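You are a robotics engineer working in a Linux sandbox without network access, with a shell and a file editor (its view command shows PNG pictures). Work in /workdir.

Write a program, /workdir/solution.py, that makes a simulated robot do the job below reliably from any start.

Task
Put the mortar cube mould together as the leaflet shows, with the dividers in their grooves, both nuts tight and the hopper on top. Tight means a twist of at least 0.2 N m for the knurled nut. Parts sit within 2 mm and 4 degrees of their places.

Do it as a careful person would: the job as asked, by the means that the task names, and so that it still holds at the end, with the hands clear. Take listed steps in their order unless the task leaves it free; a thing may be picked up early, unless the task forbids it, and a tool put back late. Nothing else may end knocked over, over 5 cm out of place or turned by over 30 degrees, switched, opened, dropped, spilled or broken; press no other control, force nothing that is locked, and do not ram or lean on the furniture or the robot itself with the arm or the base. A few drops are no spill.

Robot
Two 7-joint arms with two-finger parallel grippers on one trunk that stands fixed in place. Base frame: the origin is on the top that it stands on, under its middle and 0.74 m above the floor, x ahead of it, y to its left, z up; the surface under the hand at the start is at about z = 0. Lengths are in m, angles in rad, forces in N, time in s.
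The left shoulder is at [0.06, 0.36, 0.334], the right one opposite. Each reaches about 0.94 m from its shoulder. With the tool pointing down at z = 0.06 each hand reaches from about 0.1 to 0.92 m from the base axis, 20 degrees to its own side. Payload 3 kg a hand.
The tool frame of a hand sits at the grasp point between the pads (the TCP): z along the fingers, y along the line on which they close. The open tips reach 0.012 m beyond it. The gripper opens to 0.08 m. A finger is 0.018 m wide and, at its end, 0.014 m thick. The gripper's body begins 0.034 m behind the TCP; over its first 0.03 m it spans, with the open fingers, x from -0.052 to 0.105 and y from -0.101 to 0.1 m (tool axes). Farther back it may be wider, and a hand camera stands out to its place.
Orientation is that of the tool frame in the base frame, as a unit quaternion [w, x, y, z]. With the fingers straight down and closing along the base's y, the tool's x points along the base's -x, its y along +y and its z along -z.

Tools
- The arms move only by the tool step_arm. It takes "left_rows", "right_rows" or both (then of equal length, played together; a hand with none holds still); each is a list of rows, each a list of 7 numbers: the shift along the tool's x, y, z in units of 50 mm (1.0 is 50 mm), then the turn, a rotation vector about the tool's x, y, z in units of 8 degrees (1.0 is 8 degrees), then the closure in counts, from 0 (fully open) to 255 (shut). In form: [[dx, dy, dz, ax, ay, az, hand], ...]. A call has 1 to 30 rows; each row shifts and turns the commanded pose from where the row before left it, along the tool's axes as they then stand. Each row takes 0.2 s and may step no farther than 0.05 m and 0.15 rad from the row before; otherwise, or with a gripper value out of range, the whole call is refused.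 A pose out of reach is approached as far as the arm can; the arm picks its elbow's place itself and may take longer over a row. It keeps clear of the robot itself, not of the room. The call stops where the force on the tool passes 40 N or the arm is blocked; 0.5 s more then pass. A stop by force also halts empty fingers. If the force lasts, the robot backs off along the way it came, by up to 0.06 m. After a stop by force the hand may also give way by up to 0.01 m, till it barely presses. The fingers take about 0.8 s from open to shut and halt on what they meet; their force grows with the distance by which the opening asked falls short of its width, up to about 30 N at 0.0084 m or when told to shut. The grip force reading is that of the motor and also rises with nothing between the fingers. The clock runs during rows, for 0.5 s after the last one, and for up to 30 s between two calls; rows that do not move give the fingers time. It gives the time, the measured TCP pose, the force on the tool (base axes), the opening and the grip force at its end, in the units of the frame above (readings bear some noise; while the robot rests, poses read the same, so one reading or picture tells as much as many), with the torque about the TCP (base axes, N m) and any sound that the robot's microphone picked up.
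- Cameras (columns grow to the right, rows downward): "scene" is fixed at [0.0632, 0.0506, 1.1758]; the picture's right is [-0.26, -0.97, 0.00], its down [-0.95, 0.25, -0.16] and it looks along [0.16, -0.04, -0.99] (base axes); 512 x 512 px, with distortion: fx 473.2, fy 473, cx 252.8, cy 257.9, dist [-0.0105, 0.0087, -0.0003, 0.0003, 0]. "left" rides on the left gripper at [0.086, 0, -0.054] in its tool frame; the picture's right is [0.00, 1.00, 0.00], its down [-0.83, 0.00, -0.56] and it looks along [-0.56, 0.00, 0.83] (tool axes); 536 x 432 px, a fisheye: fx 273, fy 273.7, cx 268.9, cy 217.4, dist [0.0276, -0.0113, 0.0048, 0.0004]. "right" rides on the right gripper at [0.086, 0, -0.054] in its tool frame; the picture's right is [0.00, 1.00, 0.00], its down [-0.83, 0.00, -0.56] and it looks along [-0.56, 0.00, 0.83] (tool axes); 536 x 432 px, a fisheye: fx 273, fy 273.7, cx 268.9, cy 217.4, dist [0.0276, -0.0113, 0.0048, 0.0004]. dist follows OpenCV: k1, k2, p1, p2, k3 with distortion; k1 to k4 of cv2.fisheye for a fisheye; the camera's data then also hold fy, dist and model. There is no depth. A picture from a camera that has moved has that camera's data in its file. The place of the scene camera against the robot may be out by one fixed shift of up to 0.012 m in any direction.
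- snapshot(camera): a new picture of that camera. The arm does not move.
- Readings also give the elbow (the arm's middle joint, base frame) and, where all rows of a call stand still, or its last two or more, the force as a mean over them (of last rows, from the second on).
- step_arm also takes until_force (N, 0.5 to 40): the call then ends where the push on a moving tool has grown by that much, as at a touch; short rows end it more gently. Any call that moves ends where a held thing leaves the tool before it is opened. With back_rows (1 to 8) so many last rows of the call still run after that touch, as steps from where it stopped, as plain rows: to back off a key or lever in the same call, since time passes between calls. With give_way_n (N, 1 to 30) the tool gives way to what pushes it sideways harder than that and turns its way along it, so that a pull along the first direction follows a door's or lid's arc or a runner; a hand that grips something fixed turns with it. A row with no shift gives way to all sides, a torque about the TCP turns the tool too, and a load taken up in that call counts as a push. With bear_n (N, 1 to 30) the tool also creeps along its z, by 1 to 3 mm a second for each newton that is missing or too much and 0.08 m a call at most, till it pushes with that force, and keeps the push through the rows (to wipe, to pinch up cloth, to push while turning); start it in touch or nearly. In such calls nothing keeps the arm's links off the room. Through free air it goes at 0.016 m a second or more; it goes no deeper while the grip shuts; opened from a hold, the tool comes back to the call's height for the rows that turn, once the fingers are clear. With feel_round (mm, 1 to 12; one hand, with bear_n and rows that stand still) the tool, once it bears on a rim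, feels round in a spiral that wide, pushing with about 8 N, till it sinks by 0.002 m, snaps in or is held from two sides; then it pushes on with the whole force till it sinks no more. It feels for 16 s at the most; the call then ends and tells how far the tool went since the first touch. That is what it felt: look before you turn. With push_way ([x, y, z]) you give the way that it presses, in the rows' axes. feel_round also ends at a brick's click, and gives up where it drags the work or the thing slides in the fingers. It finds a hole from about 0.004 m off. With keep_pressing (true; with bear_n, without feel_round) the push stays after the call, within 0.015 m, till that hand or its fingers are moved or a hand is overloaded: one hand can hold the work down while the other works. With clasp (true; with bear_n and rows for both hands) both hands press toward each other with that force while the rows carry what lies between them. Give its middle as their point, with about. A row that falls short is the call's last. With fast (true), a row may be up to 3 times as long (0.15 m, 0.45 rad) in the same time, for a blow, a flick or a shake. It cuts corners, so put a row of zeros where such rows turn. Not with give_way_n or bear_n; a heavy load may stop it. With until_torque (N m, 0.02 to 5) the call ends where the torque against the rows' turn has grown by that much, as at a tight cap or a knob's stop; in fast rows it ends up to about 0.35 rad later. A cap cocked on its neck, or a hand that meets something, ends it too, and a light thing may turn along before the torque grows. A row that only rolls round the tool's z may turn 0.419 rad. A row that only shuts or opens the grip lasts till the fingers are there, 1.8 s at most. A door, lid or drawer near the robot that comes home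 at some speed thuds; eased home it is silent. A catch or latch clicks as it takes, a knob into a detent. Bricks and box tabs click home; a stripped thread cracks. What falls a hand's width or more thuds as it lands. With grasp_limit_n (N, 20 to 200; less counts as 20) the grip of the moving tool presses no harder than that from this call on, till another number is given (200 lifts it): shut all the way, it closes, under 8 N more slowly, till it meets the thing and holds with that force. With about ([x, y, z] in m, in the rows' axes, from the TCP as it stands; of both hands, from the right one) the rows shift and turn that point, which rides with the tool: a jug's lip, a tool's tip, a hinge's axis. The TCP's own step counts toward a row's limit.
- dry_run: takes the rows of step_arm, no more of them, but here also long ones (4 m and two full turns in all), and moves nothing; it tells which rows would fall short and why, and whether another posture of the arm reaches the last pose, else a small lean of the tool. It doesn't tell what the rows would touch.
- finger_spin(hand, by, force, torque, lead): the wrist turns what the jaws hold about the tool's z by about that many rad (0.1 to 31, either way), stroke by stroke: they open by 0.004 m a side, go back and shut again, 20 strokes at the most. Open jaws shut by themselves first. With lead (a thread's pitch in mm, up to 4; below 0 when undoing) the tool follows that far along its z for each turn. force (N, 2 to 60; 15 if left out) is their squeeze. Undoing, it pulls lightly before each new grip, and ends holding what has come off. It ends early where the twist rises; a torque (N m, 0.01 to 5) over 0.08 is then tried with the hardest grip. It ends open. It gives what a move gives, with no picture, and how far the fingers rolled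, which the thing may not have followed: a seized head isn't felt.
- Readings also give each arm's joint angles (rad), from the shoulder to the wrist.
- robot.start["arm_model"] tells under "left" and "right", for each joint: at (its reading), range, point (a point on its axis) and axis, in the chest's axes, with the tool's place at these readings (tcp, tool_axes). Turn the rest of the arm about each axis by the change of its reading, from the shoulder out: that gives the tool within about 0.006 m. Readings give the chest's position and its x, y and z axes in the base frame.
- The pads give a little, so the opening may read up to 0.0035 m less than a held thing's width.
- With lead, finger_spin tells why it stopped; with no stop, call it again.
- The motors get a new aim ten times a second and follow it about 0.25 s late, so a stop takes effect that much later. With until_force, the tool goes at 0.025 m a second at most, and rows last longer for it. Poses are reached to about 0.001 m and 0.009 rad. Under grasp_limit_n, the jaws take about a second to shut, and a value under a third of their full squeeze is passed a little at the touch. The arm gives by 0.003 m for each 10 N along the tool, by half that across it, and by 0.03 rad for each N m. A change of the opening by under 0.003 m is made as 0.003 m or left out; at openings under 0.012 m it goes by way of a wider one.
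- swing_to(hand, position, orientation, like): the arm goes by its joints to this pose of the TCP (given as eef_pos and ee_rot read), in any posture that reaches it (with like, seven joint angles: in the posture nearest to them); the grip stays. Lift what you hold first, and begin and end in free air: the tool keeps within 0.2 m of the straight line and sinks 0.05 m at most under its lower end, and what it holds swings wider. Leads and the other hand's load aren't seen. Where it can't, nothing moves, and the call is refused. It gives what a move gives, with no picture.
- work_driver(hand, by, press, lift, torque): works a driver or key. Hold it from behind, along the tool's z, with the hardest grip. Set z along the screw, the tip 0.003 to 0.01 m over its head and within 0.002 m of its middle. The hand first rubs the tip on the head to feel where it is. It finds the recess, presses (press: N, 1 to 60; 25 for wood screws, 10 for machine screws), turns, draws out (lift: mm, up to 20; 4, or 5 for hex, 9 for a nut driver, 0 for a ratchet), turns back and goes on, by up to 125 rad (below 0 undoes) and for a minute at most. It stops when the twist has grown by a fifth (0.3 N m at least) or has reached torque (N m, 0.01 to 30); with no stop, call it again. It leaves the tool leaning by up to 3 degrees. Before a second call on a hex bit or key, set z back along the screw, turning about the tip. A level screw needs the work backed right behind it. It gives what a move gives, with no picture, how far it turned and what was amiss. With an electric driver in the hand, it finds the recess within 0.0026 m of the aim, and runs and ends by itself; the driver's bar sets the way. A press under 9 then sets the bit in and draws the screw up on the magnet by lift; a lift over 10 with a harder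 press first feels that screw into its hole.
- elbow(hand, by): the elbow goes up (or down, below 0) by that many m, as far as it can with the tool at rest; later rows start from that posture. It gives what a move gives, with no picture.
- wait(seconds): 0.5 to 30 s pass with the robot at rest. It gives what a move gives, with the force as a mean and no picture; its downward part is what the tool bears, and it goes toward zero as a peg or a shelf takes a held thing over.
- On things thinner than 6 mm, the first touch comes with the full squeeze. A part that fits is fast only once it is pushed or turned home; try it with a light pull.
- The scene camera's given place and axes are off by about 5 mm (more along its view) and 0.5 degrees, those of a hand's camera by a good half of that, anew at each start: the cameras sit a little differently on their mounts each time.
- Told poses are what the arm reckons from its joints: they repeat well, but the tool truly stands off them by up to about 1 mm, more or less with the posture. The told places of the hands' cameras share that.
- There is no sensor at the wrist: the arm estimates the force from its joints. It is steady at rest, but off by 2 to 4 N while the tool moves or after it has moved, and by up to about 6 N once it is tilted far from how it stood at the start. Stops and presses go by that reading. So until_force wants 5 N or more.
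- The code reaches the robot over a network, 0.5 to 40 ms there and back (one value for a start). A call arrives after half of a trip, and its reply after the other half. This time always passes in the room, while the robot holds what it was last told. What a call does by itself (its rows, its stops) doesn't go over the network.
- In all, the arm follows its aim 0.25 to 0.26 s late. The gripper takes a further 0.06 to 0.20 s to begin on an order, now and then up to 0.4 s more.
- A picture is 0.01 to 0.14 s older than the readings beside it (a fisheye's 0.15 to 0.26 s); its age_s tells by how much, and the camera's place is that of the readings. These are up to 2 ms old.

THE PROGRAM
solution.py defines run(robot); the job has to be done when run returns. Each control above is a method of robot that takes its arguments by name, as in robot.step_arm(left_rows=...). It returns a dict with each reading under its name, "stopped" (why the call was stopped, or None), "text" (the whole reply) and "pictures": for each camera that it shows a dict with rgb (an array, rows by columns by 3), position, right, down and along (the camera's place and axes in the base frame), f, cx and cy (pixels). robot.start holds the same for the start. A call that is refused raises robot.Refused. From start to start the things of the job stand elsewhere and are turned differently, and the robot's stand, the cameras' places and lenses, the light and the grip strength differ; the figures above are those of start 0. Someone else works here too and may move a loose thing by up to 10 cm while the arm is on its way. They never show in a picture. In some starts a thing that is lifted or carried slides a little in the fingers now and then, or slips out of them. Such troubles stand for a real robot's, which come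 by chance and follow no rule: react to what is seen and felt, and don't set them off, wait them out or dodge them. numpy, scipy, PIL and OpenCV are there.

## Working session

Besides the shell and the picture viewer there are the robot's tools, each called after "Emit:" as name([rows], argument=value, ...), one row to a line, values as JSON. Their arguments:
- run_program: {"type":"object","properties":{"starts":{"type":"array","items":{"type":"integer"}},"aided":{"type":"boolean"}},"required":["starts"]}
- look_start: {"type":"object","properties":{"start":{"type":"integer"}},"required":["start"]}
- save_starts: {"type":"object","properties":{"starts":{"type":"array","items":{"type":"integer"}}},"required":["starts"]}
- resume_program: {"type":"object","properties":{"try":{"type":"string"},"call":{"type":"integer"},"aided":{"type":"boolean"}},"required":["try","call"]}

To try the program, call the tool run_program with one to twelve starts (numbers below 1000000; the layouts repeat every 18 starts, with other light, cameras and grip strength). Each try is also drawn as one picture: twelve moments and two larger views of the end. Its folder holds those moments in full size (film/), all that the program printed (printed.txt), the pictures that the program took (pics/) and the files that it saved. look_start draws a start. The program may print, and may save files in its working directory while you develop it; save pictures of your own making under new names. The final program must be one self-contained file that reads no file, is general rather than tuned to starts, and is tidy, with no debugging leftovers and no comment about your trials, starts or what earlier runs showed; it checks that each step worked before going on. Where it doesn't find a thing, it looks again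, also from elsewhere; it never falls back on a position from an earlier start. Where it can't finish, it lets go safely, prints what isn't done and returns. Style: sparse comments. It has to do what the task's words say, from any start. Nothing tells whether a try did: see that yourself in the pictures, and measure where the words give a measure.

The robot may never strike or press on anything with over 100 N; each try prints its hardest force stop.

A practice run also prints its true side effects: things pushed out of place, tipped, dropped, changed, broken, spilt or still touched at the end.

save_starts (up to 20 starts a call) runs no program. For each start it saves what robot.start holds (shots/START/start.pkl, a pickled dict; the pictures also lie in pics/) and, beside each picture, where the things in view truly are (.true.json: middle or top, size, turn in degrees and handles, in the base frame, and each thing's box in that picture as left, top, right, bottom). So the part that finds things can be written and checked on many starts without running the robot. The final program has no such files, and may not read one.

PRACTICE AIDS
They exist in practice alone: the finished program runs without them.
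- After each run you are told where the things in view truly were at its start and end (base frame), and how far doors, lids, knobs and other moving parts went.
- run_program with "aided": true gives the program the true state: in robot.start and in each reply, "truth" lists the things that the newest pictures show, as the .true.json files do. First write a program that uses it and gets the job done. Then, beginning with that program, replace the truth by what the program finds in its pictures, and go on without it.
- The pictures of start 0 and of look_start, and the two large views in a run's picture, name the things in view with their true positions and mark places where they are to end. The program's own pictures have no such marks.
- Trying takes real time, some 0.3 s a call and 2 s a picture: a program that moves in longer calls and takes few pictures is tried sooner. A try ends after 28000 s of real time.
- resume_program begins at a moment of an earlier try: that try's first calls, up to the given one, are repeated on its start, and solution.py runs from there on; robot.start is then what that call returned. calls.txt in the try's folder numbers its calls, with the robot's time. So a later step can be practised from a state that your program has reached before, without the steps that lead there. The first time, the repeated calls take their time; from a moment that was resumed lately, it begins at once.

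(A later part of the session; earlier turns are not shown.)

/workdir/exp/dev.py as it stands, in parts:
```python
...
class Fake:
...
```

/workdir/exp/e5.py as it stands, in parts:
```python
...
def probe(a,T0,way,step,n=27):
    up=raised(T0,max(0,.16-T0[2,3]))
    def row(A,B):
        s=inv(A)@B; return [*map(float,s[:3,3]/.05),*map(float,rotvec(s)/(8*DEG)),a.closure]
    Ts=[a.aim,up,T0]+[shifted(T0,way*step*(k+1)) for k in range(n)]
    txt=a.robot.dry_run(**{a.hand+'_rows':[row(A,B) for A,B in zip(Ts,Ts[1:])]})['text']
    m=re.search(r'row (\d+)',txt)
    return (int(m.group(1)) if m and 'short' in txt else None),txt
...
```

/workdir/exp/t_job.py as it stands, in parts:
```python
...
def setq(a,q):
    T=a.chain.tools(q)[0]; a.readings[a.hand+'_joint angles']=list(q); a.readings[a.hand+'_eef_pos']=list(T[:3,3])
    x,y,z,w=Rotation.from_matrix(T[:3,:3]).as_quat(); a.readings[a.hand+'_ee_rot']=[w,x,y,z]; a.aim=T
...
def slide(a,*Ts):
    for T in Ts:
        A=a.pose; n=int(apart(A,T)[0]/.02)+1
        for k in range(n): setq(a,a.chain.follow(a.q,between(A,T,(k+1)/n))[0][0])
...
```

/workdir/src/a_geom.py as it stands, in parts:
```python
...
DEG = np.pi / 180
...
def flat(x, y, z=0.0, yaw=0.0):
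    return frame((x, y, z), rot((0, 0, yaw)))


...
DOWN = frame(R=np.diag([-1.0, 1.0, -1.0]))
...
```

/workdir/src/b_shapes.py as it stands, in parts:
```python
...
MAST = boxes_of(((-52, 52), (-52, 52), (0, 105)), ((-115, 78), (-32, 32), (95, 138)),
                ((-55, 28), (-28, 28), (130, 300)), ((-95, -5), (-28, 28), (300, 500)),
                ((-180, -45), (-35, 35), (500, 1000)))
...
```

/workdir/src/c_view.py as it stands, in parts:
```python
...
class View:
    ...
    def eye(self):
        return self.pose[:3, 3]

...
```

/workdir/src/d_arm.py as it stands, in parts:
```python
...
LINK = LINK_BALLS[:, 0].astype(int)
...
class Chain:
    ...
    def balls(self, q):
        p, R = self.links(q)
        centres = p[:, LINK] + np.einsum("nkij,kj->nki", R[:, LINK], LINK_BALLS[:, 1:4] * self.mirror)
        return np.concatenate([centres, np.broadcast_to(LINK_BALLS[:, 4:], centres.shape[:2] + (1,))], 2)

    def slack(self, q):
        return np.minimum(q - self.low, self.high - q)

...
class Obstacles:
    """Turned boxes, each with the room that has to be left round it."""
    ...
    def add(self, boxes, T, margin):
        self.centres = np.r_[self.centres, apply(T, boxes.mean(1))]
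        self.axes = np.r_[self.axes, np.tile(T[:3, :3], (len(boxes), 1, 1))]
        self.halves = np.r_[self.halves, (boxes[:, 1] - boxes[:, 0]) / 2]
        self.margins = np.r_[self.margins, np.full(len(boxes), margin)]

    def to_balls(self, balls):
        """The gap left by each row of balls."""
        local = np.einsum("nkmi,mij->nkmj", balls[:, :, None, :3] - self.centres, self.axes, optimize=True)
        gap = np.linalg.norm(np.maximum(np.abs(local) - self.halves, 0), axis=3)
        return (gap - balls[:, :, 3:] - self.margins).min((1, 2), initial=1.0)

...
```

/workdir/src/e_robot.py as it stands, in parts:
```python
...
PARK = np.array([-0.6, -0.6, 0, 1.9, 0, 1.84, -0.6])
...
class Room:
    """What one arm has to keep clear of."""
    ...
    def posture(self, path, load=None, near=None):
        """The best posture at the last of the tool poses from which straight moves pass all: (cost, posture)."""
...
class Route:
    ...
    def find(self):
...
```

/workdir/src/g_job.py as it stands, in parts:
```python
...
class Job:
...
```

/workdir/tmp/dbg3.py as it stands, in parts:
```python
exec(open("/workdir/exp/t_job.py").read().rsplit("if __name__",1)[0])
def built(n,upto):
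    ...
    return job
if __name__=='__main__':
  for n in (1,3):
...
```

```bash
cd /workdir
cat > tmp/cal.py <<'E'
exec(open("/workdir/tmp/dbg3.py").read().rsplit("if __name__",1)[0])
def worst(a,q,oq=PARK):
    b=a.chain.balls(q)[0]; o=a.other.chain.balls(oq)[0]
    def pair(A,B,ia,ib):
        g=np.linalg.norm(A[ia][:,None,:3]-B[ib][None,:,:3],axis=2)-A[ia][:,None,3]-B[ib][None,:,3]
        i,j=np.unravel_index(np.argmin(g),g.shape); return f'{g[i,j]*1e3:.0f}(L{LINK[ia[i]]}#{ia[i]}-L{LINK[ib[j]]}#{ib[j]})'
    I=np.arange(len(LINK)); m=Obstacles(); m.add(MAST,np.eye(4),0)
    mg=[m.to_balls(b[None,[k]])[0] for k in I]; k=np.argmin(mg[:26]); k2=26+np.argmin(mg[26:])
    return f'own arm {pair(b,b,I[21:26],I[LINK<=2])} own hand {pair(b,b,I[26:],I[LINK<=2])} | other arm {pair(b,o,I[7:26],I)} hand {pair(b,o,I[26:],I)} | mast {mg[k]*1e3:.0f}#{k} hand {mg[k2]*1e3:.0f}#{k2}'
if __name__=='__main__':
    job=Job(Fake(2)); L,R=job.arms; setq(L,PARK); setq(R,PARK)
    print('26',worst(L,np.array([1.90,-0.04,-0.42,2.86,-2.71,-0.38,-2.14])))
    room=Room(R,[],.12)
    for line in open(glob.glob('/workdir/runs/007*/probe.txt')[0]):
        w=line.replace('(','').replace(')','').replace(',','').split()
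        cx,cy,yaw,d,z,r=float(w[0]),float(w[1]),float(w[3]),float(w[5]),float(w[7]),w[11]
        if r=='None': continue
        via,r0={0:((.28,-.05),.22),.36:((.3,.16),.3),-.36:((.36,-.3),.34)}[cy]
        c,q=room.posture([flat(*via,.2,yaw*DEG)@DOWN]); setq(R,q); u=np.array([np.cos(d*DEG),np.sin(d*DEG)])
        P=lambda r,z: flat(cx+r*u[0],cy+r*u[1],z,yaw*DEG)@DOWN
        slide(R,P(r0,.16),P(r0,z),P(float(r),z))
        if yaw!=-90: print(cy,yaw,d,z,r,worst(R,R.q),f'slack {R.chain.slack(R.q).min():.2f}', line[line.find('(row'):][5:50].split(':')[-1].strip()[:28])
E
python tmp/cal.py
```

```text
26 own arm 77(L6#23-L1#6) own hand 26(L7#26-L1#3) | other arm 283(L6#22-L2#8) hand 340(L7#28-L2#8) | mast 34#22 hand 31#28
0.0 0.0 30.0 0.034 0.097 own arm 196(L5#21-L2#8) own hand 220(L7#26-L0#0) | other arm 152(L6#23-L2#8) hand 124(L7#28-L0#0) | mast -38#21 hand -36#26 slack 0.38 the arm would meet the robot
0.0 0.0 30.0 0.1 0.074 own arm 167(L5#21-L2#8) own hand 222(L7#26-L0#0) | other arm 158(L6#23-L2#8) hand 152(L7#28-L0#0) | mast -31#21 hand -25#31 slack 0.30 the arm would meet the robot
0.0 0.0 0.0 0.034 0.132 own arm 163(L5#21-L2#8) own hand 181(L7#26-L0#0) | other arm 200(L6#23-L2#8) hand 181(L7#28-L0#0) | mast 4#21 hand -30#29 slack 0.25 the arm would meet the robot
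0.0 0.0 0.0 0.1 0.111 own arm 140(L5#21-L2#8) own hand 192(L7#26-L0#0) | other arm 192(L6#23-L2#8) hand 188(L7#28-L2#8) | mast -7#21 hand -30#29 slack 0.20 the arm would meet the robot
0.0 90.0 30.0 0.034 0.113 own arm 208(L5#21-L2#8) own hand 226(L7#29-L0#0) | other arm 144(L6#23-L2#8) hand 178(L7#27-L0#0) | mast -48#21 hand -38#28 slack 0.41 the arm would meet the robot
0.0 90.0 30.0 0.1 0.089 own arm 178(L5#21-L2#8) own hand 226(L7#29-L0#0) | other arm 149(L6#23-L2#8) hand 194(L7#30-L2#8) | mast -39#21 hand -26#28 slack 0.33 the arm would meet the robot
0.0 90.0 0.0 0.034 0.132 own arm 166(L5#21-L1#4) own hand 178(L7#29-L0#0) | other arm 200(L6#23-L2#8) hand 239(L7#27-L0#0) | mast 1#21 hand -41#28 slack 0.25 the arm would meet the robot
0.0 90.0 0.0 0.1 0.108 own arm 142(L5#21-L2#8) own hand 188(L7#29-L0#0) | other arm 192(L6#23-L2#8) hand 234(L7#27-L2#8) | mast -6#21 hand -32#28 slack 0.20 the arm would meet the robot
0.36 0.0 -20.0 0.034 0.205 own arm 420(L5#21-L2#10) own hand 492(L7#26-L0#0) | other arm 21(L5#21-L2#8) hand 27(L7#29-L0#0) | mast 55#13 hand 215#26 slack 0.76 the arm would meet the robot
0.36 0.0 -20.0 0.1 0.193 own arm 416(L5#21-L2#10) own hand 495(L7#30-L2#10) | other arm -19(L5#21-L2#8) hand 29(L7#29-L1#3) | mast 60#13 hand 211#26 slack 0.74 the arm would meet the robot
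0.36 0.0 -55.0 0.034 0.194 own arm 347(L5#21-L2#10) own hand 384(L7#26-L0#0) | other arm 29(L6#23-L2#8) hand 30(L7#28-L0#0) | mast 38#20 hand 94#26 slack 0.64 the arm would meet the other
0.36 0.0 -55.0 0.1 0.19 own arm 343(L5#21-L2#10) own hand 396(L7#26-L0#0) | other arm 10(L6#23-L2#8) hand 38(L7#28-L1#3) | mast 39#19 hand 97#26 slack 0.64 the arm would meet the other
0.36 0.0 -90.0 0.034 0.281 own arm 223(L5#21-L2#8) own hand 249(L7#26-L0#0) | other arm 125(L6#23-L2#8) hand 93(L7#28-L0#0) | mast -57#21 hand -41#26 slack 0.33 the arm would meet the robot
0.36 0.0 -90.0 0.1 0.201 own arm 292(L5#21-L2#8) own hand 340(L7#26-L0#0) | other arm 39(L6#23-L2#8) hand 31(L7#28-L1#3) | mast -39#20 hand 19#26 slack 0.40 the arm would meet the robot
0.36 90.0 -20.0 0.034 0.198 own arm 422(L5#21-L2#10) own hand 490(L7#29-L0#0) | other arm 14(L5#21-L2#8) hand 22(L7#28-L0#0) | mast 42#13 hand 213#29 slack 0.91 the arm would meet the robot
0.36 90.0 -20.0 0.1 0.198 own arm 418(L5#21-L2#10) own hand 497(L7#29-L0#0) | other arm -20(L5#21-L2#8) hand 34(L7#28-L1#3) | mast 53#13 hand 213#29 slack 1.04 the arm would meet the robot
0.36 90.0 -55.0 0.034 0.186 own arm 354(L5#21-L2#10) own hand 387(L7#29-L0#0) | other arm 22(L6#23-L2#8) hand 41(L7#28-L0#0) | mast 44#20 hand 97#29 slack 0.95 the arm would meet the other
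0.36 90.0 -55.0 0.1 0.19 own arm 345(L5#21-L2#10) own hand 393(L7#29-L0#0) | other arm 10(L6#23-L2#8) hand 60(L7#28-L1#3) | mast 36#19 hand 97#29 slack 0.91 the arm would meet the other
0.36 90.0 -90.0 0.034 0.17 own arm 329(L5#21-L2#10) own hand 356(L7#29-L0#0) | other arm 25(L6#23-L2#8) hand 44(L7#27-L0#0) | mast -25#19 hand 24#29 slack 0.85 the arm would meet the other
0.36 90.0 -90.0 0.1 0.18 own arm 316(L5#21-L2#9) own hand 356(L7#29-L0#0) | other arm 18(L6#23-L2#8) hand 70(L7#27-L1#3) | mast -40#19 hand 35#29 slack 0.78 the arm would meet the other
-0.36 0.0 0.0 0.034 0.218 own arm 88(L5#21-L2#8) own hand 133(L7#29-L0#0) | other arm 467(L3#13-L3#13) hand 578(L7#28-L2#8) | mast 209#8 hand 349#28 slack 0.00 the arm would meet the robot
-0.36 0.0 0.0 0.1 0.266 own arm 96(L5#21-L2#8) own hand 144(L7#29-L1#3) | other arm 455(L3#13-L3#13) hand 569(L7#28-L2#8) | mast 206#8 hand 358#28 slack 0.00 the arm would meet the robot
-0.36 0.0 45.0 0.034 0.186 own arm 8(L5#21-L1#6) own hand 144(L7#30-L1#6) | other arm 386(L3#13-L3#13) hand 361(L7#28-L2#8) | mast 185#13 hand 151#29 slack 0.00 the arm would meet the robot
-0.36 0.0 45.0 0.1 0.254 own arm 88(L6#22-L2#8) own hand 169(L7#26-L1#4) | other arm 318(L5#21-L2#8) hand 315(L7#28-L2#8) | mast 108#21 hand 126#29 slack 0.00 joint 4 at its end (1 is at 
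-0.36 90.0 0.0 0.034 0.21 own arm 82(L5#21-L2#8) own hand 144(L7#28-L0#0) | other arm 465(L3#13-L3#13) hand 620(L7#28-L2#8) | mast 211#8 hand 358#28 slack 0.00 the arm would meet the robot
-0.36 90.0 0.0 0.1 0.266 own arm 96(L5#21-L2#8) own hand 146(L7#28-L1#3) | other arm 457(L3#13-L3#13) hand 610(L7#28-L2#8) | mast 206#8 hand 363#28 slack 0.00 the arm would meet the robot
-0.36 90.0 45.0 0.034 0.178 own arm -1(L5#21-L1#6) own hand 165(L7#28-L0#0) | other arm 395(L3#13-L3#13) hand 409(L7#28-L2#8) | mast 189#13 hand 155#28 slack 0.00 the arm would meet the robot
-0.36 90.0 45.0 0.1 0.254 own arm 89(L6#22-L2#8) own hand 173(L7#28-L1#4) | other arm 320(L5#21-L2#8) hand 361(L7#28-L2#8) | mast 109#21 hand 128#28 slack 0.00 joint 4 at its end (1 is at 
```

```bash
cd /workdir && ls -la . src exp tmp | head -150 && wc -l src/*.py
```

```text
.:
total 128
drwxr-xr-x 10 agent agent  4096 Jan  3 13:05 .
drwxr-xr-x 22 root  root   4096 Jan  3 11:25 ..
drwxr-xr-x  2 agent agent  4096 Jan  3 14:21 __pycache__
drwxr-xr-x  2 agent agent  4096 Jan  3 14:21 exp
-rwxr-xr-x  1 agent agent   163 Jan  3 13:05 mk.sh
drwxr-xr-x  2 agent agent  4096 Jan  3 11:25 pics
drwxr-xr-x 39 agent agent  4096 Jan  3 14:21 runs
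drwxr-xr-x 20 agent agent  4096 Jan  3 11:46 shots
-rw-r--r--  1 agent agent 78589 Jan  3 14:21 solution.py
drwxr-xr-x  2 agent agent  4096 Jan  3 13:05 src
drwxr-xr-x  3 agent agent  4096 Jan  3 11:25 start0
drwxr-xr-x  2 agent agent  4096 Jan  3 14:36 tmp

exp:
total 100
drwxr-xr-x  2 agent agent 4096 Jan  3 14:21 .
drwxr-xr-x 10 agent agent 4096 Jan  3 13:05 ..
-rw-r--r--  1 agent agent 2837 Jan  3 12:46 dev.py
-rw-r--r--  1 agent agent 3191 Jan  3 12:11 dims.py
-rw-r--r--  1 agent agent 1072 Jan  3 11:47 e1.py
-rw-r--r--  1 agent agent 2169 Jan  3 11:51 e2.py
-rw-r--r--  1 agent agent 3542 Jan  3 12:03 e3.py
-rw-r--r--  1 agent agent  780 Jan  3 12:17 e4.py
-rw-r--r--  1 agent agent 1597 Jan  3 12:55 e5.py
-rw-r--r--  1 agent agent 1792 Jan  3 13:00 e6.py
-rw-r--r--  1 agent agent 2867 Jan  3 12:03 lib0.py
-rw-r--r--  1 agent agent 1262 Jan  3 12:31 mos.py
-rw-r--r--  1 agent agent  970 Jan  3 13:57 n1.py
-rw-r--r--  1 agent agent 1804 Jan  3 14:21 n2.py
-rw-r--r--  1 agent agent 1958 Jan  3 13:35 rec.py
-rw-r--r--  1 agent agent 2211 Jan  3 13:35 rec2.py
-rw-r--r--  1 agent agent 3279 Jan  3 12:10 shapes_dev.py
-rw-r--r--  1 agent agent 2527 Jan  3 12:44 t_cal.py
-rw-r--r--  1 agent agent  646 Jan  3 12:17 t_e4.py
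-rw-r--r--  1 agent agent  849 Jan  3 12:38 t_find.py
-rw-r--r--  1 agent agent 2364 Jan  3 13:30 t_job.py
-rw-r--r--  1 agent agent 1654 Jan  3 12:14 t_kin.py
-rw-r--r--  1 agent agent 2074 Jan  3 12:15 t_mast.py
-rw-r--r--  1 agent agent 1960 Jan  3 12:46 t_plan.py
-rw-r--r--  1 agent agent 2190 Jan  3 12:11 zoom.py

src:
total 96
drwxr-xr-x  2 agent agent  4096 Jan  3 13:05 .
drwxr-xr-x 10 agent agent  4096 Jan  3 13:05 ..
-rw-r--r--  1 agent agent  5264 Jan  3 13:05 a_geom.py
-rw-r--r--  1 agent agent  5241 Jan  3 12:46 b_shapes.py
-rw-r--r--  1 agent agent 10881 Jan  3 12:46 c_view.py
-rw-r--r--  1 agent agent 10989 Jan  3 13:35 c_viewfind.py
-rw-r--r--  1 agent agent  8121 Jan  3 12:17 d_arm.py
-rw-r--r--  1 agent agent 12873 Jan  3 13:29 e_robot.py
-rw-r--r--  1 agent agent  8458 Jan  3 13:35 f_plan.py
-rw-r--r--  1 agent agent 10789 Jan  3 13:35 g_job.py

tmp:
total 6604
drwxr-xr-x  2 agent agent    4096 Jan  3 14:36 .
drwxr-xr-x 10 agent agent    4096 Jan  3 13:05 ..
-rw-r--r--  1 agent agent    1671 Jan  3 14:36 cal.py
-rw-r--r--  1 agent agent    3298 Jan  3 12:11 cal0.pkl
-rw-r--r--  1 agent agent    1714 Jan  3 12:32 col.py
-rw-r--r--  1 agent agent     913 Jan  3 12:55 dbg.py
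-rw-r--r--  1 agent agent    1233 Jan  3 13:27 dbg2.py
-rw-r--r--  1 agent agent    1323 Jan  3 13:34 dbg3.py
-rw-r--r--  1 agent agent     968 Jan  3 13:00 lab.py
-rw-r--r--  1 agent agent     500 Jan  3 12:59 leaf.py
-rw-r--r--  1 agent agent     937 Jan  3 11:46 lst.py
-rw-r--r--  1 agent agent  889762 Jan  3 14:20 m.png
-rw-r--r--  1 agent agent  348324 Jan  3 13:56 m0.png
-rw-r--r--  1 agent agent 2330488 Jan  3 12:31 m1.png
-rw-r--r--  1 agent agent 3036363 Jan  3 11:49 m2.png
-rw-r--r--  1 agent agent     766 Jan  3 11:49 mont.py
-rw-r--r--  1 agent agent    1643 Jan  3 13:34 o1
-rw-r--r--  1 agent agent    1661 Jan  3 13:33 o2
-rw-r--r--  1 agent agent    3800 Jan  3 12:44 scene0.pkl
-rw-r--r--  1 agent agent    3800 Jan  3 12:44 scene1.pkl
-rw-r--r--  1 agent agent    3800 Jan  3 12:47 scene10.pkl
-rw-r--r--  1 agent agent    3800 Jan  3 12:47 scene11.pkl
-rw-r--r--  1 agent agent    3800 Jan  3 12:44 scene12.pkl
-rw-r--r--  1 agent agent    3800 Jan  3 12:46 scene13.pkl
-rw-r--r--  1 agent agent    3800 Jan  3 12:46 scene14.pkl
-rw-r--r--  1 agent agent    3800 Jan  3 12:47 scene15.pkl
-rw-r--r--  1 agent agent    3800 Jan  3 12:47 scene16.pkl
-rw-r--r--  1 agent agent    3800 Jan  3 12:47 scene17.pkl
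-rw-r--r--  1 agent agent    3800 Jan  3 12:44 scene2.pkl
-rw-r--r--  1 agent agent    3800 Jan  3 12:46 scene3.pkl
-rw-r--r--  1 agent agent    3800 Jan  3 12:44 scene4.pkl
-rw-r--r--  1 agent agent    3800 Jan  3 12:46 scene5.pkl
-rw-r--r--  1 agent agent    3800 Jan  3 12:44 scene7.pkl
-rw-r--r--  1 agent agent    3800 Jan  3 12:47 scene8.pkl
-rw-r--r--  1 agent agent    3800 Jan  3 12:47 scene9.pkl
-rw-r--r--  1 agent agent     741 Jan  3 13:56 see.py
-rw-r--r--  1 agent agent     976 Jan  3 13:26 top.py
-rw-r--r--  1 agent agent     808 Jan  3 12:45 v.py
-rw-r--r--  1 agent agent     510 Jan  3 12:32 w.py
-rw-r--r--  1 agent agent     605 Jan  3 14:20 z.py
  177 src/a_geom.py
  140 src/b_shapes.py
  238 src/c_view.py
  215 src/c_viewfind.py
  152 src/d_arm.py
  286 src/e_robot.py
  161 src/f_plan.py
  240 src/g_job.py
 1609 total
```

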